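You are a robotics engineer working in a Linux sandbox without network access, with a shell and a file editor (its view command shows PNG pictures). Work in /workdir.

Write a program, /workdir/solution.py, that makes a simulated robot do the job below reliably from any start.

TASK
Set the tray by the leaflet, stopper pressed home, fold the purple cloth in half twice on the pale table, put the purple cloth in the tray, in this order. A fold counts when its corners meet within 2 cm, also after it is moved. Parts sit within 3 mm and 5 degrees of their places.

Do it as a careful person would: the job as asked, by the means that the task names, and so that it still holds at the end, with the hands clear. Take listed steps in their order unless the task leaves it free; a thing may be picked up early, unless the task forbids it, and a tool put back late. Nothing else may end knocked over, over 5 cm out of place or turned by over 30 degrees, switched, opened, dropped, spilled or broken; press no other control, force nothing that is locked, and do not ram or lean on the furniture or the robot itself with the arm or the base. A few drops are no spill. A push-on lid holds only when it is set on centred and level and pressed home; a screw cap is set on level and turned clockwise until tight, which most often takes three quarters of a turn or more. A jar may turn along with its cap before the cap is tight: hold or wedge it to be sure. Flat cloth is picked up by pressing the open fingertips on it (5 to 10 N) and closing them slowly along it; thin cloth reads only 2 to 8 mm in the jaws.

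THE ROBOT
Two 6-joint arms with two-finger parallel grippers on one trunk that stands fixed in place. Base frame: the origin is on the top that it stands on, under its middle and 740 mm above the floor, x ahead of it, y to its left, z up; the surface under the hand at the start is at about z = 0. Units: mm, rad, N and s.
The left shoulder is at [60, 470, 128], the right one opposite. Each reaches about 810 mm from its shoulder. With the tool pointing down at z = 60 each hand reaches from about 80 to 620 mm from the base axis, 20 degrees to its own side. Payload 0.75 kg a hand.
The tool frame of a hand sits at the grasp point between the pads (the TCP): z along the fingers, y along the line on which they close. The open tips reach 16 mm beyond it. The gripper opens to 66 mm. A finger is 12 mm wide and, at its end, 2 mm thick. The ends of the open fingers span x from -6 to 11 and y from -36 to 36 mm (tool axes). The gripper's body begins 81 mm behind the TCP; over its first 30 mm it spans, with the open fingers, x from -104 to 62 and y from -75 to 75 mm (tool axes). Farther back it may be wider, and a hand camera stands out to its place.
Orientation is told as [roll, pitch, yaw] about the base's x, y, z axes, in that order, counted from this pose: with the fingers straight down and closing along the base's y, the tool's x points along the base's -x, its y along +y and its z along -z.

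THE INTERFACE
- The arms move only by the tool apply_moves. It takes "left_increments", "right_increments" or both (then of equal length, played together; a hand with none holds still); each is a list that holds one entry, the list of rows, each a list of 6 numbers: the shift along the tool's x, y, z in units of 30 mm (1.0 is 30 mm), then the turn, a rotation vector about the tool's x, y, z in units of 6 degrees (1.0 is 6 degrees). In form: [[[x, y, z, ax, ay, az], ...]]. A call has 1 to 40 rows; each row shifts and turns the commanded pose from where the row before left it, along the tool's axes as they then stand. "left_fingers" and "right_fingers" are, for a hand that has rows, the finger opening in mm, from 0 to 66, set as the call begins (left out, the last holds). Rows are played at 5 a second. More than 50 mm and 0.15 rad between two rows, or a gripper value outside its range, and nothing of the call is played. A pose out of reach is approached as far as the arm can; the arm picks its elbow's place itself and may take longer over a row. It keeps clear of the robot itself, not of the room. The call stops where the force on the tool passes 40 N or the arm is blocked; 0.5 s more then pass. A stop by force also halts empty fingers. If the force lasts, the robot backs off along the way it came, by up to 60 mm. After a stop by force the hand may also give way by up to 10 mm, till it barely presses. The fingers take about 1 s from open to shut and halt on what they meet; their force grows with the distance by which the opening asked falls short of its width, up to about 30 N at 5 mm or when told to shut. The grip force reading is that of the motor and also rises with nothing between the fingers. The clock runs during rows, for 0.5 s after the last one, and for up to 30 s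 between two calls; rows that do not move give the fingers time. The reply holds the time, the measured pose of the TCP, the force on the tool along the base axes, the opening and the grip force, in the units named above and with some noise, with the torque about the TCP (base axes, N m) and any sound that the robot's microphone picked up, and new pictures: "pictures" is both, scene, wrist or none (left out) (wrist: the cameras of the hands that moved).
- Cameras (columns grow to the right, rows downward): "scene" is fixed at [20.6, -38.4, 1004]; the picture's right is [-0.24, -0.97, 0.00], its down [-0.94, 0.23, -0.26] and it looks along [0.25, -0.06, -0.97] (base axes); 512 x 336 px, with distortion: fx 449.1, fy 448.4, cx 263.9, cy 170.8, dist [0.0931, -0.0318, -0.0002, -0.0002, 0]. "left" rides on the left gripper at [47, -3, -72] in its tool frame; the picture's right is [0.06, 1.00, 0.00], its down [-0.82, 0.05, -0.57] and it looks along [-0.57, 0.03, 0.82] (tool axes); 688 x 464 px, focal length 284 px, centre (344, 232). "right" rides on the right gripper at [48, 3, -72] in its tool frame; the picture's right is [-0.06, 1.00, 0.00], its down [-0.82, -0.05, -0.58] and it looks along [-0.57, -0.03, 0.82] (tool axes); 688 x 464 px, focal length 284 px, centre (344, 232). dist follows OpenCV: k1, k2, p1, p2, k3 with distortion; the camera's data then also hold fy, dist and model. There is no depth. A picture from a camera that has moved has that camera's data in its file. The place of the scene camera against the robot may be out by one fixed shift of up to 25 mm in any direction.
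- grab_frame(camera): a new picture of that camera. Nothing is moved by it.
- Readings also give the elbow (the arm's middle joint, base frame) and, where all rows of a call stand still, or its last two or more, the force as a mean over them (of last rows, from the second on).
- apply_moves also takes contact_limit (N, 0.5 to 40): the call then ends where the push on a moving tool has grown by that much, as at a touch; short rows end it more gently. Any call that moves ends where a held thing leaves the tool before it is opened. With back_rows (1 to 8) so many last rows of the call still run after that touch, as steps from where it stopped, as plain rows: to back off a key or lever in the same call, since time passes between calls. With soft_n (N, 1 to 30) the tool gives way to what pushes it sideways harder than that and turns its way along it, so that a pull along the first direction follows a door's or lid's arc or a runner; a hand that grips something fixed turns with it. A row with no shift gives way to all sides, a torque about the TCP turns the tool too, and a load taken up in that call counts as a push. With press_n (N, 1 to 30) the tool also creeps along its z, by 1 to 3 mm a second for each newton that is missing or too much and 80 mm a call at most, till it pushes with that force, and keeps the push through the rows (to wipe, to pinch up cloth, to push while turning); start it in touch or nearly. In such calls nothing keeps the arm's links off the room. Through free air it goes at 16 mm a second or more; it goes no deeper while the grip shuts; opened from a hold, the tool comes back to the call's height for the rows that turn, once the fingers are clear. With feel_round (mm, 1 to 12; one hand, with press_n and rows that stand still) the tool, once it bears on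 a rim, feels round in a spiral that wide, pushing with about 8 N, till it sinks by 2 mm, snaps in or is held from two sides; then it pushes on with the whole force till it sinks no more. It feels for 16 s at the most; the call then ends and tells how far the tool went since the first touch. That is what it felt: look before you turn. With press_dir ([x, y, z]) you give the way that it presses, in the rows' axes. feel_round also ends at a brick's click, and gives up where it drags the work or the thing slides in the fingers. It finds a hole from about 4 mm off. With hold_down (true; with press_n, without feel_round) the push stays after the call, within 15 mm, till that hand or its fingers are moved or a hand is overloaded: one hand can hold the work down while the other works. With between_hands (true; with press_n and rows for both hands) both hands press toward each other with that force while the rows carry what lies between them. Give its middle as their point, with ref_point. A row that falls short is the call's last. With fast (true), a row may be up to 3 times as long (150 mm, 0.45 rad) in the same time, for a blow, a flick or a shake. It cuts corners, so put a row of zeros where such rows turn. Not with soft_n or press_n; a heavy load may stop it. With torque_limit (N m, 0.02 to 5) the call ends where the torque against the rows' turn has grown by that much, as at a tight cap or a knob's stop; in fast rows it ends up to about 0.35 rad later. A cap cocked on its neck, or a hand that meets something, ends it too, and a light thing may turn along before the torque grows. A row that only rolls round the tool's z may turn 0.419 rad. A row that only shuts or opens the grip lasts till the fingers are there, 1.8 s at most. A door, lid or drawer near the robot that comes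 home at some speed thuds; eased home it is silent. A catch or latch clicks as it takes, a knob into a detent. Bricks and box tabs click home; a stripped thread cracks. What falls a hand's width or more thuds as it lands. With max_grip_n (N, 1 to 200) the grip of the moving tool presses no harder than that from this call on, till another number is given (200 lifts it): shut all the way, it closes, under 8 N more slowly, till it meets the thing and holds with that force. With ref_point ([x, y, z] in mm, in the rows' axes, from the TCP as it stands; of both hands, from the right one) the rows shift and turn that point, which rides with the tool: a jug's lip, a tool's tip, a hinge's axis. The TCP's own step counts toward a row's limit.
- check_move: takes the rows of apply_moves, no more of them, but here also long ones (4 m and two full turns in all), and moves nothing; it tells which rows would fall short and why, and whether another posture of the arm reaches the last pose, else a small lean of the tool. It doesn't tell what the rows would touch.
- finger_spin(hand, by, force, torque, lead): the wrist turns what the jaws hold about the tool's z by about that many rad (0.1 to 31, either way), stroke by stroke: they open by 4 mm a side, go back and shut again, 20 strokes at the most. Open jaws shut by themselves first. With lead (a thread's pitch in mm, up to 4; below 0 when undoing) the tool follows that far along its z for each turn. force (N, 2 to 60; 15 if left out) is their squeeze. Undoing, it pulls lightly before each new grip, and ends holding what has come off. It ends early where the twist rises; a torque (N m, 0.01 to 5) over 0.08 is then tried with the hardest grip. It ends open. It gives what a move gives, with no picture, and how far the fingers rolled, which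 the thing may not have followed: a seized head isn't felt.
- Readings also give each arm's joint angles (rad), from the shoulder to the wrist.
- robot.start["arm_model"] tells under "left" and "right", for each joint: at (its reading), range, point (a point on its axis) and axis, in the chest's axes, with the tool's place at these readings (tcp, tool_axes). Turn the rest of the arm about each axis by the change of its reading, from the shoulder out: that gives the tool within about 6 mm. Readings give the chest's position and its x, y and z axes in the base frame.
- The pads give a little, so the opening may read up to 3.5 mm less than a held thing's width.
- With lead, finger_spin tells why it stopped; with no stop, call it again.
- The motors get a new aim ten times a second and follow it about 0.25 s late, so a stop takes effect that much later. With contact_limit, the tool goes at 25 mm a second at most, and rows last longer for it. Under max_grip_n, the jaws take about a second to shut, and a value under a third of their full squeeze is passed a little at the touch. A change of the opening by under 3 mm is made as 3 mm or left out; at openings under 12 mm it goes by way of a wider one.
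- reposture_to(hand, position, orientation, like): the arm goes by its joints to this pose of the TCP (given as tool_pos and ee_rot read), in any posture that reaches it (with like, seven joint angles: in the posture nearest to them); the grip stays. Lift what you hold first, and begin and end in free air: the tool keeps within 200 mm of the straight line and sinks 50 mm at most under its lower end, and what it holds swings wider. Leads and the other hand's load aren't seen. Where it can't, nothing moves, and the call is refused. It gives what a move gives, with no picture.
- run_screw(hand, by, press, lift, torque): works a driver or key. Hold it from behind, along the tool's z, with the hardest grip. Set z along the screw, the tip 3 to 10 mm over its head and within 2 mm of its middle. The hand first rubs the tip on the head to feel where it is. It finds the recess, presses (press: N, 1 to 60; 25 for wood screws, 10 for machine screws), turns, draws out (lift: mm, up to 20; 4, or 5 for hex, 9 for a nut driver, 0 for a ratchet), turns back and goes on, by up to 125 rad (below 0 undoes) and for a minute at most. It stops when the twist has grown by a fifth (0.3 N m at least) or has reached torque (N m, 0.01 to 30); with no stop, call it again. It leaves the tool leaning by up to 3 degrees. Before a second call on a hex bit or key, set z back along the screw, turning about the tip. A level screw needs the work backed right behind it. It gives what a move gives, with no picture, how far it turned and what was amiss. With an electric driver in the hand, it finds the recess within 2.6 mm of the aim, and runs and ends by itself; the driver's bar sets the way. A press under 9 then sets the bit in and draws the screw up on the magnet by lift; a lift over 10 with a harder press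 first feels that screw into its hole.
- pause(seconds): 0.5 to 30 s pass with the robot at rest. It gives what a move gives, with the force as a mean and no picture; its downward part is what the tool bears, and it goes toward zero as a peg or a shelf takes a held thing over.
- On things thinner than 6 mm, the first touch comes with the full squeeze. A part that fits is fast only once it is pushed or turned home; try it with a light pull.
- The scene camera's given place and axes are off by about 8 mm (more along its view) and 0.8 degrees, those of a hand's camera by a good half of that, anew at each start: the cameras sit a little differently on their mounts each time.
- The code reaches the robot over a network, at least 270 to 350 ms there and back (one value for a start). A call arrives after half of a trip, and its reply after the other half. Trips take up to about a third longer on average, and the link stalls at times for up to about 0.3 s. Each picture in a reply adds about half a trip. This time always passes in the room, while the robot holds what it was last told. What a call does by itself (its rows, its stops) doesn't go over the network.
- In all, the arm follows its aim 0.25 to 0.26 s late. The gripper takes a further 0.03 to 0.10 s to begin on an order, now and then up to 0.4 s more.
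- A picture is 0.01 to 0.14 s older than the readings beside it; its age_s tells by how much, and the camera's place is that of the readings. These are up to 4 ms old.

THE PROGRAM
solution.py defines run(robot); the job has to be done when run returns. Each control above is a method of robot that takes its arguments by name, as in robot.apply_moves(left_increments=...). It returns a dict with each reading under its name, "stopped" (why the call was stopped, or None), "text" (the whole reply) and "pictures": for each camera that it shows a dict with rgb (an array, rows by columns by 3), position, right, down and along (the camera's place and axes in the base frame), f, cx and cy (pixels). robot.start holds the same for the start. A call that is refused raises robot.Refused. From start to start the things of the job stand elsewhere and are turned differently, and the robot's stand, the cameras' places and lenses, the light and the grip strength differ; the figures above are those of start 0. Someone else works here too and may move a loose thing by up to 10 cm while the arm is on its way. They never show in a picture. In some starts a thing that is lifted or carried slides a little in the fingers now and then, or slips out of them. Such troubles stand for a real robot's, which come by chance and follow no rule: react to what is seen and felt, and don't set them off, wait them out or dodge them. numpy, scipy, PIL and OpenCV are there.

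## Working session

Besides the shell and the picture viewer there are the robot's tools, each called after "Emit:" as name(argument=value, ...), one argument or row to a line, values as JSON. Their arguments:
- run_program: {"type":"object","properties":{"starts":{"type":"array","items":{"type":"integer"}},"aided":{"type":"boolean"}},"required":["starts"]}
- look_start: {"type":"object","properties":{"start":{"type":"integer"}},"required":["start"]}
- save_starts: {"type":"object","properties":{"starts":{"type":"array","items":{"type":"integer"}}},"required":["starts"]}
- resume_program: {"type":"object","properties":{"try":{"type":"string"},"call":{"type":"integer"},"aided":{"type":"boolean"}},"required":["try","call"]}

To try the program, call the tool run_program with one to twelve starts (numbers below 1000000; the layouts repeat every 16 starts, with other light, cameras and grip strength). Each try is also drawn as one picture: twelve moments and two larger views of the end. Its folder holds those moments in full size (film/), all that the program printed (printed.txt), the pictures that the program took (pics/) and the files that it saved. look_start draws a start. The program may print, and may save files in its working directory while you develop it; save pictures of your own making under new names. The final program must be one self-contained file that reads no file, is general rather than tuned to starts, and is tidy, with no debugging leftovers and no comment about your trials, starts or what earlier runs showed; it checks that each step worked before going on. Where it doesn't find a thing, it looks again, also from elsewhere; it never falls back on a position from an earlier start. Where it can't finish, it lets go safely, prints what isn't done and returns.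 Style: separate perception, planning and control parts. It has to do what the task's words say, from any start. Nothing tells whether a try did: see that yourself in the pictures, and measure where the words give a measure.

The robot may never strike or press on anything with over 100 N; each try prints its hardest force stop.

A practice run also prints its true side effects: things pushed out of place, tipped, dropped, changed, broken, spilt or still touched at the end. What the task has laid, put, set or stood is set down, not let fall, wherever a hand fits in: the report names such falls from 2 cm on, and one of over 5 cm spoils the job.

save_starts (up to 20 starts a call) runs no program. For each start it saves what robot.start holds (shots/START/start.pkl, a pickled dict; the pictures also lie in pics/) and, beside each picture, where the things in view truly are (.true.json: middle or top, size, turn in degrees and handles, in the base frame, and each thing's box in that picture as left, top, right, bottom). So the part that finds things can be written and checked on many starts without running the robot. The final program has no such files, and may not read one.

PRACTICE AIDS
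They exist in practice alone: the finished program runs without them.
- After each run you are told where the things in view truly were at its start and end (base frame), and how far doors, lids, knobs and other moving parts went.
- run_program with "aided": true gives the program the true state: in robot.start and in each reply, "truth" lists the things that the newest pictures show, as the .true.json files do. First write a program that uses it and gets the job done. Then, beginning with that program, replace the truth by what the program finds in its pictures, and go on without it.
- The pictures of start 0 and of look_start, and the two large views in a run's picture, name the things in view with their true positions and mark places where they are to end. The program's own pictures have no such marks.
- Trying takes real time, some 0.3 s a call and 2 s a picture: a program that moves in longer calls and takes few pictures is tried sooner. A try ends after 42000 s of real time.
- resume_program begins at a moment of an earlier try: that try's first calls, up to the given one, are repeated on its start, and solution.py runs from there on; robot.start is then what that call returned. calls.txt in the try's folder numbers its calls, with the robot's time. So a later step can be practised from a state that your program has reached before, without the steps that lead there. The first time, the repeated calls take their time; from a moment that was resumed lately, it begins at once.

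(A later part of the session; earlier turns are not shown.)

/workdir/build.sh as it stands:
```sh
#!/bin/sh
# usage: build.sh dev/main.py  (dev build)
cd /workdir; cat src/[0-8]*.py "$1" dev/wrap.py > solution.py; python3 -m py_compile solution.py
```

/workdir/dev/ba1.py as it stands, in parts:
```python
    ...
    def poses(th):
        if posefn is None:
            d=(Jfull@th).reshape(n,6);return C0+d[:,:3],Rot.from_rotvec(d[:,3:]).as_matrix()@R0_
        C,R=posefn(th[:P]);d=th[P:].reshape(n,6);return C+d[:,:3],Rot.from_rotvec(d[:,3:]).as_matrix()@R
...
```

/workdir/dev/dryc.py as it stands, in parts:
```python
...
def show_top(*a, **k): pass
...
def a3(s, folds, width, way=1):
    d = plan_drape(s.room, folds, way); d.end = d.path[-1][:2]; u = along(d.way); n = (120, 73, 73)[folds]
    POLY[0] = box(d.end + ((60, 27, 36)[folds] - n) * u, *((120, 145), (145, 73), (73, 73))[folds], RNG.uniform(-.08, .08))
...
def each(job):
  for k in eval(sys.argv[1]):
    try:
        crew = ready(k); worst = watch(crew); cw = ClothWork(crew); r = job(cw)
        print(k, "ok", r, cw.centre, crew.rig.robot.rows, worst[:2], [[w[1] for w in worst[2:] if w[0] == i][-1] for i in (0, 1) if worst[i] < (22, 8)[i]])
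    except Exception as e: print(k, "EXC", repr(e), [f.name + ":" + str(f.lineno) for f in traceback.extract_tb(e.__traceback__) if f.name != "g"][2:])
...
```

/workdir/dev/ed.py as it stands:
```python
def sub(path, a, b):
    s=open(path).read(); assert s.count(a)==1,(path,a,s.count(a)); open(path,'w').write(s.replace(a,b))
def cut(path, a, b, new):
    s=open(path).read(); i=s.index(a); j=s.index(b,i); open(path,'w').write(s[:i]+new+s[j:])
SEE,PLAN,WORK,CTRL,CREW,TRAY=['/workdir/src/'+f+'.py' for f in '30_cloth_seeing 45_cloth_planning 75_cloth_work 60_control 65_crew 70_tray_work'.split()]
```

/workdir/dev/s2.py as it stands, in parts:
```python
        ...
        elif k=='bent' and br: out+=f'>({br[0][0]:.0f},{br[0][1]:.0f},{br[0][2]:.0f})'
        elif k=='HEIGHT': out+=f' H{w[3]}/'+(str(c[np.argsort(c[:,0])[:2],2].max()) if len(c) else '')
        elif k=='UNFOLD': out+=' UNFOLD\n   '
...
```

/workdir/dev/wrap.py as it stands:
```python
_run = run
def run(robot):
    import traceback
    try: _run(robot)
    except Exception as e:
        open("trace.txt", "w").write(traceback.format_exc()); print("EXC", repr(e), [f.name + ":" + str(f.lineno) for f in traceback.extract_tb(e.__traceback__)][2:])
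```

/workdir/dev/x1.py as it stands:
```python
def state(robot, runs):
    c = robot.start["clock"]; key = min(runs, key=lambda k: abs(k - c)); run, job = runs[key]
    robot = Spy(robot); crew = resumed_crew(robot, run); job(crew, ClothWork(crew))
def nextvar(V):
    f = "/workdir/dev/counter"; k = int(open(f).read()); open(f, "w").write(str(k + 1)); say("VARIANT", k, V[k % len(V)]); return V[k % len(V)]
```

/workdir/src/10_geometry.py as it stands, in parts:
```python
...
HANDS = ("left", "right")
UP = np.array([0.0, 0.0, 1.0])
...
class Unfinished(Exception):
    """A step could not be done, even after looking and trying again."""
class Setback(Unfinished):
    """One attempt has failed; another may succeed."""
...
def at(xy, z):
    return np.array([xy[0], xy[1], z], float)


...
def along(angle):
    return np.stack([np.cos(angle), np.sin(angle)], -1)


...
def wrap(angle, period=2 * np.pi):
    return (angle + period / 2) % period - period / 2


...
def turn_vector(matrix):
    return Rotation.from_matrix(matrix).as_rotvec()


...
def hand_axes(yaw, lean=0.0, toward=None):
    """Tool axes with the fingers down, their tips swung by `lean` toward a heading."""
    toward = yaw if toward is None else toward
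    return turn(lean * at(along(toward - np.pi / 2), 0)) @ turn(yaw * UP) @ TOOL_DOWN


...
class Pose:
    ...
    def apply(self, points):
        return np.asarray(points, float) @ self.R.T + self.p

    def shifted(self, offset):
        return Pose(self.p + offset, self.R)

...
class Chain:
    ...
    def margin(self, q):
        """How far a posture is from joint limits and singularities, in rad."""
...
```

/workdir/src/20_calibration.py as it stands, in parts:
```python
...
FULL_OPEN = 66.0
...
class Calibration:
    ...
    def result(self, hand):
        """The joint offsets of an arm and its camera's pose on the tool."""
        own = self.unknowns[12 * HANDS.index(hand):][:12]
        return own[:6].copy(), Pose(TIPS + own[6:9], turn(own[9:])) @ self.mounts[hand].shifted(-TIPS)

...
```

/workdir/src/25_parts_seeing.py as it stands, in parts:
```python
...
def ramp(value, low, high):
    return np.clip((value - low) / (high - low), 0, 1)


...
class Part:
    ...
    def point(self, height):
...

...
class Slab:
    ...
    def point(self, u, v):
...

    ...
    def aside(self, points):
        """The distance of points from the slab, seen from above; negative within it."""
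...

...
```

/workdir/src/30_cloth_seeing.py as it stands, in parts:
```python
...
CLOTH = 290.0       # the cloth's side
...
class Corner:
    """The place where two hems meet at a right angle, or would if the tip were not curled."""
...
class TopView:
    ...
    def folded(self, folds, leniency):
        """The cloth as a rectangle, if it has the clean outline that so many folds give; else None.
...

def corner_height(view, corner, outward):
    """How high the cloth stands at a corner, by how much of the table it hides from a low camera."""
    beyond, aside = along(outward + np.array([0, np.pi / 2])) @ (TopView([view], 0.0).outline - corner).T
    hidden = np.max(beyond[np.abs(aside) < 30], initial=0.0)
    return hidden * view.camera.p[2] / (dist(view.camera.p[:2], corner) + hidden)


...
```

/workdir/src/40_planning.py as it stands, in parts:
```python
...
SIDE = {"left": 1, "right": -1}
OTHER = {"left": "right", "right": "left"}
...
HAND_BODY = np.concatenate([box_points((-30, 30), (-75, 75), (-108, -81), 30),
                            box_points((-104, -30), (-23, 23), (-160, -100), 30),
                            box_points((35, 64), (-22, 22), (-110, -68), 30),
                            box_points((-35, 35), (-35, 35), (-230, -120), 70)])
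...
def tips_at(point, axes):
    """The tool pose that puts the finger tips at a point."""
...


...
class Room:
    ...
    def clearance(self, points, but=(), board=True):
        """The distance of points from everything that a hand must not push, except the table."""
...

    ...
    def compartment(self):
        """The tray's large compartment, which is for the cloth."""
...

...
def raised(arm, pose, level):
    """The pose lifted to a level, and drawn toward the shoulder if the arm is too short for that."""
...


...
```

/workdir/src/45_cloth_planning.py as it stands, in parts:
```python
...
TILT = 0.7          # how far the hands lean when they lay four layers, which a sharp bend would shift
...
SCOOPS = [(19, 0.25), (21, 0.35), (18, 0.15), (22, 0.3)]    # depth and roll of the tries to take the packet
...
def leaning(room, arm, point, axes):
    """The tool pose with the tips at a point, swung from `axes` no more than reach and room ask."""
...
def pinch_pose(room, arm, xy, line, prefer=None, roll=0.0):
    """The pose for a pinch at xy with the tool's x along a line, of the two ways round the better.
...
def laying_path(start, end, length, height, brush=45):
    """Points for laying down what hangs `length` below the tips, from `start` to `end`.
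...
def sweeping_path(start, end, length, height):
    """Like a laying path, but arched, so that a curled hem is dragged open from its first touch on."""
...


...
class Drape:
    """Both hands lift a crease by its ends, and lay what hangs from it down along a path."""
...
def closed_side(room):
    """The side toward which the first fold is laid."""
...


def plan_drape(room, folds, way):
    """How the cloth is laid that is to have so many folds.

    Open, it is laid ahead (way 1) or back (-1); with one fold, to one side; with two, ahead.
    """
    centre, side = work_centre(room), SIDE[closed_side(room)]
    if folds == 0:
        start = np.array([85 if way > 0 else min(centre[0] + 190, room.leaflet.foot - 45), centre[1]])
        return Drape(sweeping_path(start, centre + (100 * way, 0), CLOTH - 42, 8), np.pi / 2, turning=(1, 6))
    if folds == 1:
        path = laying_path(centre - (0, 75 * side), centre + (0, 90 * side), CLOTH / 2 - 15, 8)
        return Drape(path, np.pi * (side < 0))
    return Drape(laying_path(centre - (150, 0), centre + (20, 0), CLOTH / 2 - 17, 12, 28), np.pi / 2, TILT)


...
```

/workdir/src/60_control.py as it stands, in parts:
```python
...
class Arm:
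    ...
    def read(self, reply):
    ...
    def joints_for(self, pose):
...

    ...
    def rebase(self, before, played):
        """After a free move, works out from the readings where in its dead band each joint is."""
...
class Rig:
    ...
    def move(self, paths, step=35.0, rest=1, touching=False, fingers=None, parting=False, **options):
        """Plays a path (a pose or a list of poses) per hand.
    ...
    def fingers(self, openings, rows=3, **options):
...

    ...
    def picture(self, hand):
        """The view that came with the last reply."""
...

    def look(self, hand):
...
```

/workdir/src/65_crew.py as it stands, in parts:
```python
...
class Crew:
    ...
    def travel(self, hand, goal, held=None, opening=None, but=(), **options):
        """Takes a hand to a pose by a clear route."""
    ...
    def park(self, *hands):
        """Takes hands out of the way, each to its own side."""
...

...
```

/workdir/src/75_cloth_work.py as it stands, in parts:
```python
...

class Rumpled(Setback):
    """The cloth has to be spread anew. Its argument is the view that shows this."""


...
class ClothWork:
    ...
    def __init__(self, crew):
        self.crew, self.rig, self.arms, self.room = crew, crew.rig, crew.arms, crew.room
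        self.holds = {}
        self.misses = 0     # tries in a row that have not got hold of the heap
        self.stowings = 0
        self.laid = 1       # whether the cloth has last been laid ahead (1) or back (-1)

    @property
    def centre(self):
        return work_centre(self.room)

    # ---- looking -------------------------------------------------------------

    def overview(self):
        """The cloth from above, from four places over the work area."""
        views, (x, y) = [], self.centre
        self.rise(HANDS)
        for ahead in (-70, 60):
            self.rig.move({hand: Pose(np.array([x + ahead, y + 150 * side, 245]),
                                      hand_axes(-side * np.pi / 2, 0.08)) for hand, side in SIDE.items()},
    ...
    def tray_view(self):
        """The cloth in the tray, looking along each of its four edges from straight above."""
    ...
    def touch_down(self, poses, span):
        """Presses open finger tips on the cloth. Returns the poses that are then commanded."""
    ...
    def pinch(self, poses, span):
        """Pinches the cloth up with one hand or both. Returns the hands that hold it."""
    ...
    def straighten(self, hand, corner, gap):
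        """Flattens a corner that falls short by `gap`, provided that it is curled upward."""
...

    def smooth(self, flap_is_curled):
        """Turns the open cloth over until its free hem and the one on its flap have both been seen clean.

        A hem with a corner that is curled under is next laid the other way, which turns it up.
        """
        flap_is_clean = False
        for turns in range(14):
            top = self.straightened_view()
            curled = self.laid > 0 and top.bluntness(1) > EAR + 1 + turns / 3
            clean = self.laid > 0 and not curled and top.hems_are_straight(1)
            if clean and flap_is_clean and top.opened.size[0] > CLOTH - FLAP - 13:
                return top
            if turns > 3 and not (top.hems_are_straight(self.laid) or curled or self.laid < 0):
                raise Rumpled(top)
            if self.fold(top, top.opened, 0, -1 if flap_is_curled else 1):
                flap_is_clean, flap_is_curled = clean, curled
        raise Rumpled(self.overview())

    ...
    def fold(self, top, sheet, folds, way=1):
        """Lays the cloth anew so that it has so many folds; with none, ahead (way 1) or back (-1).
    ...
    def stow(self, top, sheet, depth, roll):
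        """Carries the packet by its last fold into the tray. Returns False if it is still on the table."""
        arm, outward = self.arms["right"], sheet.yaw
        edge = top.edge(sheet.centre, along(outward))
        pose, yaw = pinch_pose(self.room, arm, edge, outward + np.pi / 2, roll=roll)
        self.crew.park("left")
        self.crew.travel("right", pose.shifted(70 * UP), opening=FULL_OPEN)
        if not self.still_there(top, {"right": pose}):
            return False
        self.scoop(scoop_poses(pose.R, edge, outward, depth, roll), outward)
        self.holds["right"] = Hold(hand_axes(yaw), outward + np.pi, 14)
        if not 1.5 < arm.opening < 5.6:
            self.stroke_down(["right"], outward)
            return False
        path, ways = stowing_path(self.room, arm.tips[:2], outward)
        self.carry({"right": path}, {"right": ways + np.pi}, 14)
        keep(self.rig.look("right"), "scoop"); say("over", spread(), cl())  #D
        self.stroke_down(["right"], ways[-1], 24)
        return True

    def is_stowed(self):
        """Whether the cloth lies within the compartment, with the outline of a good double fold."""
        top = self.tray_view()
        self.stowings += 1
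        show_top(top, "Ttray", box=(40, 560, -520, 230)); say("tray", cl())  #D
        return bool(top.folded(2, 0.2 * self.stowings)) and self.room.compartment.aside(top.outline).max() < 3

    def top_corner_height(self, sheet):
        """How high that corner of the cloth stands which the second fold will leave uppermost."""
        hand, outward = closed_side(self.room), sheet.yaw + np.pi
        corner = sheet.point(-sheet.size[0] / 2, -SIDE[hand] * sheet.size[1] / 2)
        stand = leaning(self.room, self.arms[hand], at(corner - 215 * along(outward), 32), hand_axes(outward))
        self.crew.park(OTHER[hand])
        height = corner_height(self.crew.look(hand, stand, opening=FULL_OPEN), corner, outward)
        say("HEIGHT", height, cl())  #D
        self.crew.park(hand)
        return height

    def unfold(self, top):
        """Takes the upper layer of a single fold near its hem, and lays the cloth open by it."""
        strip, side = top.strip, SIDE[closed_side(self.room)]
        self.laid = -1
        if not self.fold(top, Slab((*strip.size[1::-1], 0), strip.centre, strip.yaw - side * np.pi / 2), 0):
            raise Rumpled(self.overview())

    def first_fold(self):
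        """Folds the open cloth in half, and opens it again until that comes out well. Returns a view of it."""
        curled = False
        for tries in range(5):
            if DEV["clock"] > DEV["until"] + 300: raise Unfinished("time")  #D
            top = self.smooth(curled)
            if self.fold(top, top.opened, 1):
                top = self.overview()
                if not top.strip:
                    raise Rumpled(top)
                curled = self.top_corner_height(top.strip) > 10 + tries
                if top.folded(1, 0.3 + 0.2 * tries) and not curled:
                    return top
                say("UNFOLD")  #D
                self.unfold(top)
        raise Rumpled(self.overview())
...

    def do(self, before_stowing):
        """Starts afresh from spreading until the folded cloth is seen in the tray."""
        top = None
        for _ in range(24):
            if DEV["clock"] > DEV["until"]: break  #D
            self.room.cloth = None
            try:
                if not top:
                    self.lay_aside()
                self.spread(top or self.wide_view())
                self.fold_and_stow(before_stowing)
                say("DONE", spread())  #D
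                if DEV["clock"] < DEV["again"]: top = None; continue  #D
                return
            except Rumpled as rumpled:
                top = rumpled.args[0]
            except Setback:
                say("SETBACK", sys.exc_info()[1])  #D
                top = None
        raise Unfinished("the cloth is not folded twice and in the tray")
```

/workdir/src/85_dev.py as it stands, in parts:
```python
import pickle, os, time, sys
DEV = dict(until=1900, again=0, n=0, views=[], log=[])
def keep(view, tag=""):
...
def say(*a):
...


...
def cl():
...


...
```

View /workdir/v/a.png

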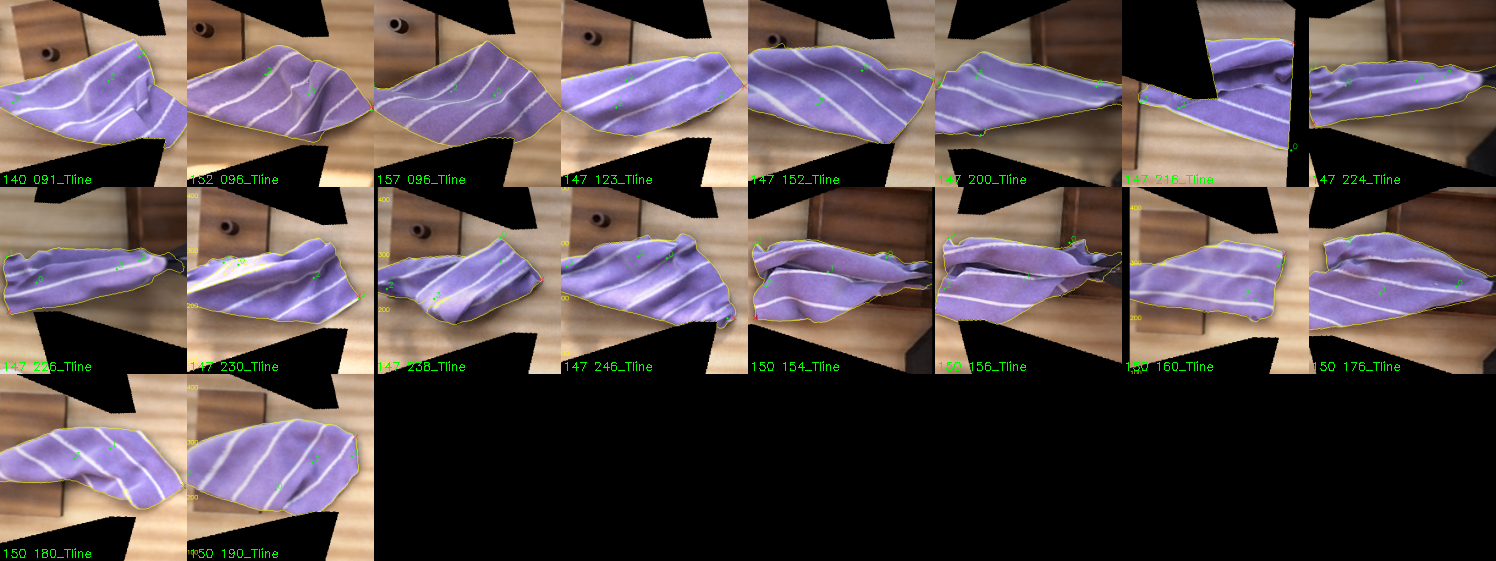

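```bash
cd /workdir; grep -h " hung 1" runs/090*/log.txt | sed -E 's/.*\[([^]]*)\] cloth \([-0-9]+ [-0-9]+ ([0-9]+)\) \([-0-9]+ [-0-9]+ ([0-9]+)\) \([-0-9]+ [-0-9]+ ([0-9]+)\) \([-0-9]+ [-0-9]+ ([0-9]+)\).*/\1 \2 \3 \4 \5/' | awk '{print $3-$4,$3-$5,$3-$6,$3-$7}' | tr '\n' ';'; echo; grep -h " hung 0" runs/090*/log.txt | sed -E 's/.*\[([^]]*)\] cloth \([-0-9]+ [-0-9]+ ([0-9]+)\) \([-0-9]+ [-0-9]+ ([0-9]+)\) \([-0-9]+ [-0-9]+ ([0-9]+)\) \([-0-9]+ [-0-9]+ ([0-9]+)\).*/\1 \2 \3 \4 \5/' | awk '{print $3-$4,$3-$5,$3-$6,$3-$7}' | head -12| tr '\n' ';'; echo; sed -n 1,135p src/60_control.py
```

```text
129 129 126 126;119 127 126 127;129 127 113 128;129 131 128 118;131 135 117 124;133 136 115 124;130 119 131 117;137 136 132 128;137 137 130 128;130 117 117 133;130 113 120 131;137 136 126 120;
189 16 5 169;208 -6 9 190;27 228 231 27;237 15 40 218;32 234 228 28;232 28 21 233;27 233 210 27;251 39 37 212;34 232 234 30;-20 227 244 33;231 31 32 239;242 42 14 248;
# =============================================================================
# Control: the two arms
# =============================================================================

class Arm:
    """One arm: its calibration, its latest readings and the pose it is commanded to."""

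    def __init__(self, name, start):
        self.name = name
        self.chain = Chain(start["arm_model"][name], np.array(start["chest position"]))
        self.offsets = np.zeros(6)
        self.cast = (0.0, 0.0)
        self.read(start)
        picture = start["pictures"][name]
        axes = Rotation.from_matrix(np.c_[picture["right"], picture["down"], picture["along"]])
        self.nominal_mount = self.pose.inverse() @ Pose(np.array(picture["position"], float),
                                                        axes.as_matrix())
        self.mount = self.nominal_mount
        self.drag = np.zeros(6)
        self.command = self.command_for(self.q, self.drag)
        self.goal = self.pose
        self.shut = False

    def read(self, reply):
        axes = Rotation.from_euler("xyz", reply[self.name + "_ee_rot"]).as_matrix() @ TOOL_DOWN
        q = self.chain.inverse(Pose(np.array(reply[self.name + "_tool_pos"], float), axes))
        told = np.array(reply[self.name + "_joint angles"])[Chain.JOINTS]
        self.q = q if q is not None and np.abs(q - told).max() < 0.02 else told
        self.opening = reply[self.name + "_opening"]
        self.grip = reply[self.name + "_finger_force"]
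        self.force = np.array(reply.get(self.name + "_mean force",
                                        reply[self.name + "_wrist_force"]))

    @property
    def pose(self):
        return self.chain.forward(self.q + self.offsets)

    @property
    def tips(self):
        return self.pose.apply(TIPS)

    def joints_for(self, pose):
        q = self.chain.inverse(pose)
        return None if q is None else q - self.offsets

    def margin(self, pose):
        """How far a pose is from the arm's limits, and from reaching out of the mapped space, in rad."""
        q = self.joints_for(pose)
        if q is None:
            return -1.0
        elbow = self.chain.links(q)[2][2] - self.chain.shoulder
        outside = elbow[1] * np.sign(self.chain.shoulder[1])
        widest = np.abs(pose.apply(HAND_BODY)[:, 1]).max() - abs(self.chain.shoulder[1])
        return min(self.chain.margin(q), min(70 - outside, elbow[0] + 170, 190 - widest) / 300)

    def bearing(self, point):
        """The heading from the shoulder to a point."""
        return heading(np.asarray(point)[:2] - self.chain.shoulder[:2])

    def lag(self, q):
        """How far the joints trail their command: by the arm's weight, and by friction."""
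        _, axes, points = self.chain.links(q)
        outward = np.cross(axes[1], UP)
        upper, fore = (points[2] - points[1]) @ outward, (points[4] - points[2]) @ outward
        load = (2.2 * upper + 1.3 * fore) / 1000
        return (np.array([0, -22 * load, -0.02 * fore, 0, 0, 0]) / 1000,
                np.array([2.3, 8.7 + 11 * abs(load), 7.5, 2.5, 3.3, 3.5]) / 1000)

    def command_for(self, q, drag):
        sag, friction = self.lag(q)
        return q + sag + drag * friction

    def commands_for(self, poses):
        """Joint commands along a path, each leading by the friction that it has to overcome."""
        commands, drag, last = [], self.drag.copy(), self.q.copy()
        for pose in poses:
            q = self.joints_for(pose)
            if q is None or self.chain.margin(q) < 0.0 or self.margin(pose) < -0.05:
                raise Setback(f"the {self.name} hand cannot reach {np.round(pose.p)}")
            moves = np.abs(q - last) > 0.0007
            drag[moves], last[moves] = np.sign(q - last)[moves], q[moves]
            commands.append(self.command_for(q, drag))
        return commands

    def rows_for(self, commands):
        rows, last = [], self.chain.forward(self.command)
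        for command in commands:
            pose = self.chain.forward(command)
            step = last.inverse() @ pose
            rows.append([*map(float, step.p / 30), *map(float, turn_vector(step.R) / np.radians(6))])
            last = pose
        return rows

    def rebase(self, before, played):
        """After a free move, works out from the readings where in its dead band each joint is."""
        if played:
            change = played[-1] - played[max(len(played) - 3, 0)] if len(played) > 2 else 0 * before
            moved = self.q - before
            sag, friction = self.lag(self.q)
            lag = (played[-1] - self.q - sag) / friction
            sliding = (np.abs(moved) > np.where(lag * moved > 0, 0.0015, 0.004)) & (change * moved >= 0)
            self.drag = np.where(sliding, np.sign(moved), np.clip(lag, -1, 1))
        else:
            self.drag = np.zeros(6)
        self.command = self.command_for(self.q, self.drag)

    def view(self, picture):
        centre = np.array([picture["cx"], picture["cy"]]) - 0.5
        return View(self.name, picture["rgb"], picture["f"], centre, self.pose @ self.mount,
                    self.pose, self.q, self.opening, self.cast)

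    def corrected(self, view):
        """An earlier view with its poses and colours by the present calibration."""
        tool = self.chain.forward(view.q + self.offsets)
        return replace(view, tool=tool, camera=tool @ self.mount, cast=self.cast)


class Rig:
    """Moves the arms along paths of true tool poses and takes their pictures."""

    MAX_ROWS = 40

    def __init__(self, robot):
        self.robot = robot
        self.arms = {hand: Arm(hand, robot.start) for hand in HANDS}
        self.reply = robot.start
        self.sounds = []

    def _sample(self, paths, step):
        """Cuts the hands' paths into rows that are played together."""
        poses = {hand: [] for hand in paths}
        last = {hand: self.arms[hand].pose for hand in paths}
        for k in range(max(map(len, paths.values()))):
            goals = {hand: path[min(k, len(path) - 1)] for hand, path in paths.items()}
            count = int(np.ceil(max(
```

```bash
cd /workdir; rm -rf dev/src_090; cp -r src dev/src_090; python3 - <<'E'
exec(open('dev/ed.py').read())
sub(PLAN,'''    Open, it is laid ahead (way 1) or back (-1); with one fold, to one side; with two, ahead.
''','''    With one fold it is laid to one side; open or with two, ahead (way 1) or back (-1).
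''')
sub(PLAN,'''        path = laying_path(centre - (0, 75 * side), centre + (0, 90 * side), CLOTH / 2 - 15, 8)
''','''        path = sweeping_path(centre - (0, 80 * side), centre + (0, 90 * side), CLOTH / 2 - 10, 8)
''')
sub(PLAN,'''    return Drape(laying_path(centre - (150, 0), centre + (20, 0), CLOTH / 2 - 17, 12, 28), np.pi / 2, TILT)
''','''    path = laying_path(centre - (150 * way, 0), centre + (20 * way, 0), CLOTH / 2 - 17, 12, 28)
    return Drape(path, np.pi / 2, TILT)
''')
sub(WORK,'''        arm, outward = self.arms["right"], sheet.yaw
        edge = top.edge(sheet.centre, along(outward))
        pose, yaw = pinch_pose(self.room, arm, edge, outward + np.pi / 2, roll=roll)
''','''        arm, outward = self.arms["right"], sheet.yaw - np.pi * (self.laid < 0)
        edge = top.edge(sheet.centre, along(outward))
        pose, yaw = pinch_pose(self.room, arm, edge, outward + np.pi / 2, outward + np.pi / 2, roll)
''')
sub(WORK,'''        self.stowings = 0
''','')
sub(WORK,'''    # ---- looking ---''','''    @property
    def leniency(self):
        """How much untidiness is put up with. It grows as the time runs out."""
        return float(ramp(self.rig.reply["clock"], 0, PATIENCE))

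    # ---- looking ---''')
sub(WORK,'''class Rumpled(''','''PATIENCE = 6000.0   # the time after which the cloth is not spread anew


class Rumpled(''')
sub(WORK,'''    def smooth(self, flap_is_curled):''','''    def smooth(self):''')
sub(WORK,'''        flap_is_clean = False
        for turns in range(14):
''','''        flap_is_clean = flap_is_curled = False
        for turns in range(14):
            if DEV["clock"] > DEV["until"] + 200: raise Unfinished("time")  #D
''')
cut(WORK,'    def is_stowed(self):','    def do(self','''    def is_stowed(self):
        """Whether the cloth lies within the compartment, with the outline of a good double fold."""
        top = self.tray_view()
        show_top(top, "Ttray", box=(40, 560, -520, 230)); say("tray", cl())  #D
        return bool(top.folded(2, 0.2 + self.leniency)) and self.room.compartment.aside(top.outline).max() < 3

    def corner_height(self, sheet, way):
        """How high that corner stands which is uppermost when the second fold is laid ahead (1) or back (-1)."""
        hand, outward = closed_side(self.room), sheet.yaw + np.pi * (way > 0)
        corner = sheet.point(-way * sheet.size[0] / 2, -SIDE[hand] * sheet.size[1] / 2)
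        stand = leaning(self.room, self.arms[hand], at(corner - 215 * along(outward), 32), hand_axes(outward))
        self.crew.park(OTHER[hand])
        height = height_by_shadow(self.crew.look(hand, stand, opening=FULL_OPEN), corner, outward)
        say("HEIGHT", height, way, cl())  #D
        self.crew.park(hand)
        return height

    def flatter_way(self, sheet):
        """The way to lay the second fold so that no corner stands up on top of it."""
        if DEV.pop("force", 0): return -1  #D
        ahead = self.corner_height(sheet, 1)
        return -1 if ahead > 7.5 and self.corner_height(sheet, -1) < ahead - 1 else 1

    def first_fold(self):
        """Folds the open cloth in half. Returns a view of the result."""
        for _ in range(3):
            top = self.smooth()
            if self.fold(top, top.opened, 1):
                break
        return self.overview()

    def fold_and_stow(self, before_stowing):
        """Folds the open cloth twice and lays it in the tray, looking at it after each step."""
        top, folds, scoops = self.first_fold(), 1, list(SCOOPS)
        for _ in range(7):
            sheet = top.folded(folds, 1.1 + self.leniency / 2)
            if not sheet or not scoops:
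                break
            if folds == 1:
                folds += self.fold(top, sheet, 2, self.flatter_way(sheet))
            elif self.corner_height(sheet, self.laid) > 11 + 8 * self.leniency:
                break
            else:
                before_stowing()
                if self.stow(top, sheet, *scoops.pop(0)):
                    if self.is_stowed():
                        return
                    raise Setback("the cloth does not lie well in the tray")
            top = self.overview()
        raise Rumpled(top)

''')
sub(WORK,'''        for _ in range(24):
            if DEV''','''        while self.leniency < 1:
            if DEV''')
sub(SEE,'def corner_height(','def height_by_shadow(')
sub('/workdir/src/85_dev.py','until=1900, again=0','until=1550, again=1050, force=1')
sub('dev/s2.py','''out+=f' H{w[3]}/'+(str(c[np.argsort(c[:,0])[:2],2].max()) if len(c) else '')''','''out+=f' H{"-"*(w[4]=="-1")}{w[3]}/'+(str(c[np.argsort(c[:,0]*(-1 if w[4]=='-1' else 1))[:2 if np.ptp(c[:,0])>100 else 4],2].max()) if len(c) else '')''')
E
grep -n "def ramp" -A3 src/10*; cat > dev/dc3.py <<'E'
exec(open('/workdir/dev/dryc.py').read())
_sp=stowing_path
def stowing_path(room,start,way):
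    p,w=_sp(room,start,way); P=np.array([at(start,0)]+p)[:,:2]; mv=np.arctan2(*np.diff(P,axis=0).T[::-1])
    print('  start',start.round(),'box',room.compartment.centre.round(),'ways',np.degrees(wrap(w-room.compartment.yaw)).round()[::2],np.degrees(wrap(w[-1]-room.compartment.yaw)).round(),'maxpull',np.degrees(np.abs(wrap(mv-np.r_[way,w[:-1]]))).max().round()); return p,w
def job(cw):
    cw.flatter_way=lambda s: (cw.corner_height(s,1),cw.corner_height(s,-1),WAY)[2]; a3(cw,0,0)
    return cw.fold_and_stow(lambda: None)
def height_by_shadow(*a): return 3
WAY=int(sys.argv[3])
each(job)
E
(timeout 550 python3 dev/dc3.py "range(0,8)" q -1 > /tmp/o1.txt & timeout 550 python3 dev/dc3.py "range(8,16)" q -1 > /tmp/o2.txt; wait); cat /tmp/o1.txt /tmp/o2.txt | cut -c1-250
```

```text
0 EXC Setback('the hands would meet') ['fold_and_stow:2982', 'fold:2903', 'drape:2600', 'carry:2589', 'move:1891', '_keep_apart:1845']
1 EXC Setback('the hands would meet') ['fold_and_stow:2982', 'fold:2903', 'drape:2600', 'carry:2589', 'move:1891', '_keep_apart:1845']
2 EXC Setback('the hands would meet') ['fold_and_stow:2982', 'fold:2903', 'drape:2600', 'carry:2589', 'move:1891', '_keep_apart:1845']
3 EXC Setback('the hands would meet') ['fold_and_stow:2982', 'fold:2903', 'drape:2600', 'carry:2589', 'move:1891', '_keep_apart:1845']
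4 EXC Setback('the hands would meet') ['fold_and_stow:2982', 'fold:2903', 'drape:2600', 'carry:2589', 'move:1891', '_keep_apart:1845']
  start [235. -56.] box [ 370. -367.] ways [-68. -55. -21.  20.  40.  40.  24.  11.] 11.0 maxpull 128.0
5 ok None [275. -55.] 1603 [22, 10] []
6 EXC Setback('the hands would meet') ['fold_and_stow:2982', 'fold:2903', 'drape:2600', 'carry:2589', 'move:1891', '_keep_apart:1845']
7 EXC Setback('the hands would meet') ['fold_and_stow:2982', 'fold:2903', 'drape:2600', 'carry:2589', 'move:1891', '_keep_apart:1845']
8 EXC Setback('the hands would meet') ['fold_and_stow:2982', 'fold:2903', 'drape:2600', 'carry:2589', 'move:1891', '_keep_apart:1845']
9 EXC Setback('the hands would meet') ['fold_and_stow:2982', 'fold:2903', 'drape:2600', 'carry:2589', 'move:1891', '_keep_apart:1845']
10 EXC Setback('the hands would meet') ['fold_and_stow:2982', 'fold:2903', 'drape:2600', 'carry:2589', 'move:1891', '_keep_apart:1845']
11 EXC Setback('the hands would meet') ['fold_and_stow:2982', 'fold:2903', 'drape:2600', 'carry:2589', 'move:1891', '_keep_apart:1845']
  start [235. -62.] box [ 337. -365.] ways [-105.  -96.  -75.  -45.  -19.   -5.   -0.   -0.] -0.0 maxpull 89.0
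12 ok None [275. -60.] 1594 [22, 9] []
13 EXC Setback('the hands would meet') ['fold_and_stow:2982', 'fold:2903', 'drape:2600', 'carry:2589', 'move:1891', '_keep_apart:1845']
14 EXC Setback('the hands would meet') ['fold_and_stow:2982', 'fold:2903', 'drape:2600', 'carry:2589', 'move:1891', '_keep_apart:1845']
15 EXC Setback('the hands would meet') ['fold_and_stow:2982', 'fold:2903', 'drape:2600', 'carry:2589', 'move:1891', '_keep_apart:1845']
```

```bash
cd /workdir; grep -n "def ramp" -A3 src/*.py; grep -n "def _keep_apart" -A22 src/60*; cat > dev/dc4.py <<'E'
exec(open('/workdir/dev/dryc.py').read())
_l=leaning
def leaning(room,arm,point,axes):
    p=_l(room,arm,point,axes); d=np.linalg.norm(turn_vector(p.R@axes.T)); q=tips_at(point,axes)
    if ON and d>.01: print(' ',arm.name,point.round(),'lean %.2f'%d,'margin %.2f'%arm.margin(q),arm.joints_for(q),'gap %.0f'%room.clearance(q.apply(HAND_BODY)).min())
    return p
ON=[]
def job(cw):
    cw.flatter_way=lambda s: (ON.append(1),-1)[1]; a3(cw,0,0)
    return cw.fold_and_stow(lambda: None)
def height_by_shadow(*a): return 3
each(job)
E
python3 dev/dc4.py "[0,1,6]" q | cut -c1-200; grep -n "def margin" -B1 -A6 src/10*
```

```text
src/25_parts_seeing.py:9:def ramp(value, low, high):
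src/25_parts_seeing.py-10-    return np.clip((value - low) / (high - low), 0, 1)
src/25_parts_seeing.py-11-
src/25_parts_seeing.py-12-
145:    def _keep_apart(self, poses):
146-        """Refuses rows that would bring the hands together."""
147-        count = len(next(iter(poses.values())))
148-        tracks = [[arm.pose] + poses.get(hand, [arm.pose] * count) for hand, arm in self.arms.items()]
149-        gaps = [cdist(left.apply(HAND_BODY), right.apply(HAND_BODY)).min() for left, right in zip(*tracks)]
150-        if min(gaps) < min(12, gaps[0] - 4):
151-            raise Setback("the hands would meet")
152-
153-    def _within_row_limits(self, commands):
154-        """Splits the rows that the allowance for friction has made too long."""
155-        result = {hand: [self.arms[hand].command] for hand in commands}
156-        for row in zip(*commands.values()):
157-            parts = 1
158-            for hand, command in zip(commands, row):
159-                chain = self.arms[hand].chain
160-                step = chain.forward(result[hand][-1]).inverse() @ chain.forward(command)
161-                size = max(np.linalg.norm(step.p) / 48, np.linalg.norm(turn_vector(step.R)) / 0.145)
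162-                parts = max(parts, int(np.ceil(size)))
163-            for hand, command in zip(commands, row):
164-                result[hand] += list(np.linspace(result[hand][-1], command, parts + 1)[1:])
165-        return {hand: list_[1:] for hand, list_ in result.items()}
166-
167-    def _send(self, rows, fingers=None, **options):
  left [355.  22. 100.] lean 0.10 margin -0.02 [ 1.2  0.3  1.8 -0.9  0.6 -3.1] gap 114
  right [355. -92. 100.] lean 0.05 margin 0.02 [ 1.1  0.1  2.  -0.9  0.5 -3. ] gap 105
0 EXC Setback('the hands would meet') ['fold_and_stow:2982', 'fold:2903', 'drape:2600', 'carry:2589', 'move:1891', '_keep_apart:1845']
  left [403.  49. 172.] lean 0.05 margin 0.05 [ 0.9  0.8  0.4 -0.   1.9 -1.5] gap 146
  left [413.   8. 170.] lean 0.20 margin -1.00 None gap 146
  left [415. -37. 168.] lean 0.35 margin -1.00 None gap 146
  left [409. -85. 165.] lean 0.50 margin -1.00 None gap 146
  left [409. -85. 135.] lean 0.45 margin -1.00 None gap 146
  left [409. -60. 127.] lean 0.35 margin -1.00 None gap 145
  left [409. -30. 117.] lean 0.20 margin -1.00 None gap 140
  left [409.   2. 105.] lean 0.10 margin -1.00 None gap 135
  right [141. 133.  12.] lean 0.10 margin -1.00 None gap 80
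  left [355.  52. 100.] lean 0.05 margin 0.00 [ 1.1  0.2  1.9 -0.9  0.5 -3.1] gap 120
  right [355. -62. 100.] lean 0.05 margin -0.03 [ 1.1  0.2  1.9 -0.9  0.5 -3.1] gap 123
1 EXC Setback('the hands would meet') ['fold_and_stow:2982', 'fold:2903', 'drape:2600', 'carry:2589', 'move:1891', '_keep_apart:1845']
  left [413.  17. 170.] lean 0.15 margin -1.00 None gap 126
  left [415. -28. 168.] lean 0.30 margin -1.00 None gap 123
  left [409. -75. 165.] lean 0.45 margin -1.00 None gap 131
  left [409. -75. 135.] lean 0.40 margin -1.00 None gap 117
  left [409. -50. 127.] lean 0.30 margin -1.00 None gap 113
  left [409. -20. 117.] lean 0.20 margin -1.00 None gap 107
  left [409.  12. 105.] lean 0.05 margin -0.10 [ 0.9  1.   0.3 -0.   1.9 -2.2] gap 101
  right [141. 143.  12.] lean 0.15 margin -1.00 None gap 85
  left [355.  62. 100.] lean 0.05 margin 0.01 [ 1.1  0.2  1.9 -0.9  0.5 -3. ] gap 122
  right [355. -52. 100.] lean 0.05 margin 0.00 [ 1.1  0.2  1.9 -0.9  0.5 -3.1] gap 114
6 EXC Setback('the hands would meet') ['fold_and_stow:2982', 'fold:2903', 'drape:2600', 'carry:2589', 'move:1891', '_keep_apart:1845']
170-
171:    def margin(self, q):
172-        """How far a posture is from joint limits and singularities, in rad."""
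173-        if q is None:
174-            return -1.0
175-        return min((q - self.limits[:, 0]).min(), (self.limits[:, 1] - q).min(),
176-                   q[2] - 0.36, q[4] - 0.2)
177-
```

```bash
cd /workdir; cat dev/x1.py dev/x13.py; awk '$1>=330 && $1<=347' runs/090_start147/log.txt | cut -c1-110 | grep -v holding; awk '$1>=515 && $1<=520' runs/090_start154/log.txt | cut -c1-110 | grep -v holding
```

```text
def state(robot, runs):
    c = robot.start["clock"]; key = min(runs, key=lambda k: abs(k - c)); run, job = runs[key]
    robot = Spy(robot); crew = resumed_crew(robot, run); job(crew, ClothWork(crew))
def nextvar(V):
    f = "/workdir/dev/counter"; k = int(open(f).read()); open(f, "w").write(str(k + 1)); say("VARIANT", k, V[k % len(V)]); return V[k % len(V)]
def job(crew, w):
    w.fold_and_stow(lambda: None); say("DONE", spread(), cl())
def run(robot):
    state(robot, {1062: ("082_start102", job), 1016: ("082_start99", job), 1335: ("082_start98", job)})
332 t=846 bent [-3.2 1.8 13.0]
335 t=854 overview cloth (398 -150 1) (187 -130 13) (214 162 1) (410 130 2) open 0.8 top 31
335 t=854 opened [316 2.7] [238 295] -4.86 0.73 [21.6 5.9 4.1 -1.6] 1.35 3.36 1.79
338 t=862 changed 0
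345 t=878 pinch (left right) 44 (([2.0 -0.6 1.2] 10.8) ([0.4 1.5 1.5] 8.7)) 8.1 (2.2 2) (2.2 1.8)
346 t=886 hung 1 1 [411 -84 171] cloth (133 -96 42) (137 -59 40) (427 -77 43) (421 -105 53) open 0.1 top 186
347 t=891 laid 1 1 [412 94 7.9] cloth (129 -24 18) (142 -13 1) (420 -35 1) (418 -26 16) open 0.48 top 21
517 t=1451 overview cloth (201 141 2) (405 128 2) (410 -151 4) (200 -149 1) open 0.78 top 30
517 t=1451 opened [321 -7.7] [234 292] -0.43 0.803 [11.5 2.8 4.8 8.7] 2.5 2.9 2.54
520 t=1460 changed 0
```

```bash
cd /workdir; cat > dev/x14.py <<'E'
_pd = plan_drape
def plan_drape(room, folds, way):
    d = _pd(room, folds, way)
    if folds == 1 and DEV.get("under"): d.across = np.pi - d.across
    return d
def job(crew, w):
    v = nextvar(open("/workdir/dev/variants.txt").read().split()); DEV["under"] = v == "A"
    top = w.overview(); w.fold(top, top.opened, 1); top = w.overview(); top.folded(1, 1); sheet = top.strip
    w.corner_height(sheet, 1)
    if v == "I":
        hand = OTHER[closed_side(w.room)]; side = SIDE[hand]
        w.straighten(hand, Corner(sheet.point(-sheet.size[0] / 2, side * sheet.size[1] / 2), sheet.yaw + np.arctan2(-side, 1)), 0)
        top = w.overview(); top.folded(1, 1); sheet = top.strip; w.corner_height(sheet, 1)
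    w.fold(top, sheet, 2); top = w.overview(); sheet = top.folded(2, 3); sheet and w.corner_height(sheet, 1)
def run(robot):
    state(robot, {854: ("090_start147", job), 1451: ("090_start154", job)})
E
echo "A I" > dev/variants.txt; echo 0 > dev/counter; cat dev/x1.py dev/x14.py > dev/_m.py; ./build.sh dev/_m.py
```

```text
(no output)
```

Emit:
resume_program(
  try="090_start147",
  call=335,
  aided=true,
)

```text
start 147: the program ran to its end; ended at 1016 s after 59 calls; force stops 0; side effects: none; picture: runs/091_start147/film.png
truly, at the start (base frame, mm): compress tray middle [347.0, -368.0, 11.0], turned -87.0 degrees; teal flask middle [365.0, 183.0, 44.0], turned 147.0 degrees; dipping bowl middle [443.0, 32.0, 21.0], turned 80.0 degrees; cork stopper middle [338.0, 238.0, 21.0], turned -93.0 degrees; purple cloth middle [350.0, 4.0, 19.0], its own corners [[378.0, 50.0, 1.0], [365.0, -74.0, 1.0], [311.0, 62.0, 22.0], [327.0, 128.0, 2.0]], 23% lying open; pale table top [335.0, -60.0, 0.0], turned -90.0 degrees; tray top [344.0, -323.0, 8.0], turned -87.0 degrees; small board middle [328.0, 239.0, 10.0], turned -93.0 degrees; leaflet middle [616.0, -51.0, 133.0], turned -92.0 degrees; yellow t-shirt middle [323.0, 445.0, 35.0], its own corners (two of the hem, then the upper outer ends) [[262.0, 443.0, 2.0], [320.0, 448.0, 1.0], [357.0, 352.0, 1.0], [280.0, 516.0, 1.0]], the middle of its top edge [407.0, 431.0, 2.0], 19% lying open
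truly, at the end (base frame, mm): compress tray middle [347.0, -368.0, 11.0], turned -87.0 degrees; teal flask middle [405.0, -467.0, 44.0], turned 87.0 degrees; dipping bowl middle [308.0, -472.0, 29.0], turned 7.0 degrees; cork stopper middle [405.0, -467.0, 81.0], turned 164.0 degrees; purple cloth middle [256.0, -14.0, 3.0], its own corners [[186.0, -81.0, 7.0], [209.0, -72.0, 1.0], [192.0, -87.0, 11.0], [183.0, -80.0, 8.0]], 26% lying open; pale table top [335.0, -60.0, 0.0], turned -90.0 degrees; tray top [344.0, -323.0, 8.0], turned -87.0 degrees; yellow t-shirt middle [323.0, 445.0, 35.0], its own corners (two of the hem, then the upper outer ends) [[262.0, 443.0, 2.0], [320.0, 448.0, 1.0], [357.0, 352.0, 1.0], [280.0, 516.0, 1.0]], the middle of its top edge [407.0, 431.0, 2.0], 19% lying open; small board middle [327.0, 240.0, 10.0], turned -93.0 degrees
```

Emit:
resume_program(
  try="090_start147",
  call=335,
  aided=true,
)

```text
start 147: the program ran to its end; ended at 1075 s after 76 calls; force stops 0; side effects: none; picture: runs/092_start147/film.png
truly, at the start (base frame, mm): compress tray middle [347.0, -368.0, 11.0], turned -87.0 degrees; teal flask middle [365.0, 183.0, 44.0], turned 147.0 degrees; dipping bowl middle [443.0, 32.0, 21.0], turned 80.0 degrees; cork stopper middle [338.0, 238.0, 21.0], turned -93.0 degrees; purple cloth middle [350.0, 4.0, 19.0], its own corners [[378.0, 50.0, 1.0], [365.0, -74.0, 1.0], [311.0, 62.0, 22.0], [327.0, 128.0, 2.0]], 23% lying open; pale table top [335.0, -60.0, 0.0], turned -90.0 degrees; tray top [344.0, -323.0, 8.0], turned -87.0 degrees; small board middle [328.0, 239.0, 10.0], turned -93.0 degrees; leaflet middle [616.0, -51.0, 133.0], turned -92.0 degrees; yellow t-shirt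 middle [323.0, 445.0, 35.0], its own corners (two of the hem, then the upper outer ends) [[262.0, 443.0, 2.0], [320.0, 448.0, 1.0], [357.0, 352.0, 1.0], [280.0, 516.0, 1.0]], the middle of its top edge [407.0, 431.0, 2.0], 19% lying open
truly, at the end (base frame, mm): compress tray middle [347.0, -368.0, 11.0], turned -87.0 degrees; teal flask middle [405.0, -467.0, 44.0], turned 87.0 degrees; dipping bowl middle [308.0, -472.0, 29.0], turned 7.0 degrees; cork stopper middle [405.0, -467.0, 81.0], turned 164.0 degrees; purple cloth middle [251.0, -14.0, 3.0], its own corners [[185.0, -78.0, 15.0], [174.0, -80.0, 1.0], [176.0, -81.0, 1.0], [207.0, -69.0, 1.0]], 26% lying open; pale table top [335.0, -60.0, 0.0], turned -90.0 degrees; tray top [344.0, -323.0, 8.0], turned -87.0 degrees; yellow t-shirt middle [323.0, 445.0, 35.0], its own corners (two of the hem, then the upper outer ends) [[262.0, 443.0, 2.0], [320.0, 448.0, 1.0], [357.0, 352.0, 1.0], [280.0, 516.0, 1.0]], the middle of its top edge [407.0, 431.0, 2.0], 19% lying open; small board middle [327.0, 240.0, 10.0], turned -93.0 degrees
```

```bash
cd /workdir; for d in runs/09[12]*; do echo $d; grep -E " (VARIANT|overview|sheet|HEIGHT|TIP|grabbed|bent|hung|NOTE|\[stop\]) " $d/log.txt | cut -c1-170; done
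```

```text
runs/091_start147
None t=854 VARIANT 0 A
2 t=858 overview cloth (398 -150 1) (187 -130 13) (214 162 1) (410 130 2) open 0.8 top 31
14 t=891 hung 1 1 [137 -91 176] cloth (420 -67 52) (421 -105 50) (131 -96 45) (131 -64 55) open 0.09 top 190
22 t=911 overview cloth (439 22 1) (442 14 14) (153 -33 2) (151 -29 1) open 0.49 top 27
22 t=911 sheet 1 [287 53] [5.5 0.0] 8.01 0.745 [12.7 -0.5 5.2 8.9] [10.7 1.6 2.5 4.1] TRUE pairs 5 16 max 294
24 t=920 HEIGHT 4.54 1 cloth (439 22 1) (442 14 14) (153 -33 2) (151 -29 1) open 0.49 top 27
49 t=978 hung 2 1 [125 49 159] cloth (133 -74 23) (156 -73 34) (119 -78 31) (134 -69 21) open 0.07 top 177
56 t=998 overview cloth (186 -81 7) (209 -72 1) (192 -87 11) (183 -80 8) open 0.26 top 20
56 t=998 sheet 2 [258 -13.4] [10.0 4.5] 1.29 0.89 [6.6 5.9 6.8 2.6] [2.1 2.8 3.0 2.2] TRUE pairs 3 9 max 28
58 t=1008 HEIGHT 9.93 1 cloth (186 -81 7) (209 -72 1) (192 -87 11) (183 -80 8) open 0.26 top 20
runs/092_start147
None t=854 VARIANT 1 I
2 t=858 overview cloth (398 -150 1) (187 -130 13) (214 162 1) (410 130 2) open 0.8 top 31
13 t=890 hung 1 1 [411 -90 182] cloth (137 -107 48) (141 -64 45) (431 -84 54) (425 -114 66) open 0.12 top 197
21 t=910 overview cloth (130 -24 18) (127 -27 1) (420 -34 1) (418 -27 16) open 0.5 top 18
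21 t=910 sheet 1 [274 35] [8.5 -1.0] -1.58 0.916 [-0.9 -0.0 4.3 3.6] [1.8 2.7 3.2 1.9] TRUE pairs 17 18 max 293
23 t=920 HEIGHT 12.4 1 cloth (130 -24 18) (127 -27 1) (420 -34 1) (418 -27 16) open 0.5 top 18
26 t=936 TIP [-7.3 2.0 14.6] [-7.1 1.2 1.0]
32 t=946 grabbed 1.3 [0.9 0.3 -0.6]
38 t=960 bent [2.8 0.9 16.0]
41 t=967 overview cloth (120 -34 16) (114 -43 1) (410 -35 1) (405 -31 16) open 0.49 top 16
41 t=967 sheet 1 [261 25.8] [8.5 -1.5] 0.859 0.911 [0.5 0.4 4.0 4.8] [2.6 1.8 3.7 2.0] TRUE pairs 16 18 max 296
43 t=977 HEIGHT 9.95 1 cloth (120 -34 16) (114 -43 1) (410 -35 1) (405 -31 16) open 0.49 top 16
66 t=1037 hung 2 1 [125 50 157] cloth (105 -70 29) (135 -74 17) (137 -78 18) (160 -67 32) open 0.07 top 171
73 t=1058 overview cloth (185 -78 15) (174 -80 1) (176 -81 1) (207 -69 1) open 0.26 top 23
73 t=1058 sheet 2 [252 -13.3] [8.5 5.0] -1.58 0.911 [6.7 7.3 3.5 5.1] [2.3 3.4 3.7 2.0] TRUE pairs 2 17 max 35
75 t=1067 HEIGHT 6.99 1 cloth (185 -78 15) (174 -80 1) (176 -81 1) (207 -69 1) open 0.26 top 23
```

```bash
cd /workdir
cat > dev/x14.py <<'E'
def iron(w, top, sheet, spans, row=48):
    far = closed_side(w.room); side = -SIDE[far]; poses = {}
    for hand, way in ((far, 1), (OTHER[far], -1)):
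        xy = sheet.point(way * (sheet.size[0] / 2 - 12), side * (sheet.size[1] / 2 - row))
        poses[hand] = pinch_pose(w.room, w.arms[hand], xy, sheet.yaw)[0]
    for hand, pose in poses.items(): w.crew.travel(hand, pose.shifted(70 * UP), opening=spans[0])
    w.touch_down(poses, spans[0]); say("down", [w.arms[h].force[2] for h in HANDS], cl())
    for span in spans[1:]:
        w.rig.fingers(dict.fromkeys(HANDS, span), rows=2, pictures="wrist"); [keep(w.rig.picture(h), "iron") for h in HANDS]; say("iron", [w.arms[h].opening for h in HANDS], cl())
    w.rig.move({h: p.shifted(30 * UP) for h, p in poses.items()}, step=10, touching=True)
    for h in HANDS: w.arms[h].rebase(None, None)
    w.rig.move({hand: raised(arm, arm.pose.shifted((0, SIDE[hand] * 100, 0)), 130) for hand, arm in w.arms.items()})
    top = w.overview(); top.folded(1, 1); return top
def job(crew, w):
    top = w.overview(); w.fold(top, top.opened, 1); top = w.overview(); top.folded(1, 1)
    top = iron(w, top, top.strip, [44, 44], 32)
    top = iron(w, top, top.strip, [48, 36, 48])
    top = iron(w, top, top.strip, [48, 24, 48])
def run(robot):
    state(robot, {854: ("090_start147", job), 1451: ("090_start154", job)})
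E
cat dev/x1.py dev/x14.py > dev/_m.py; ./build.sh dev/_m.py
```

```text
(no output)
```

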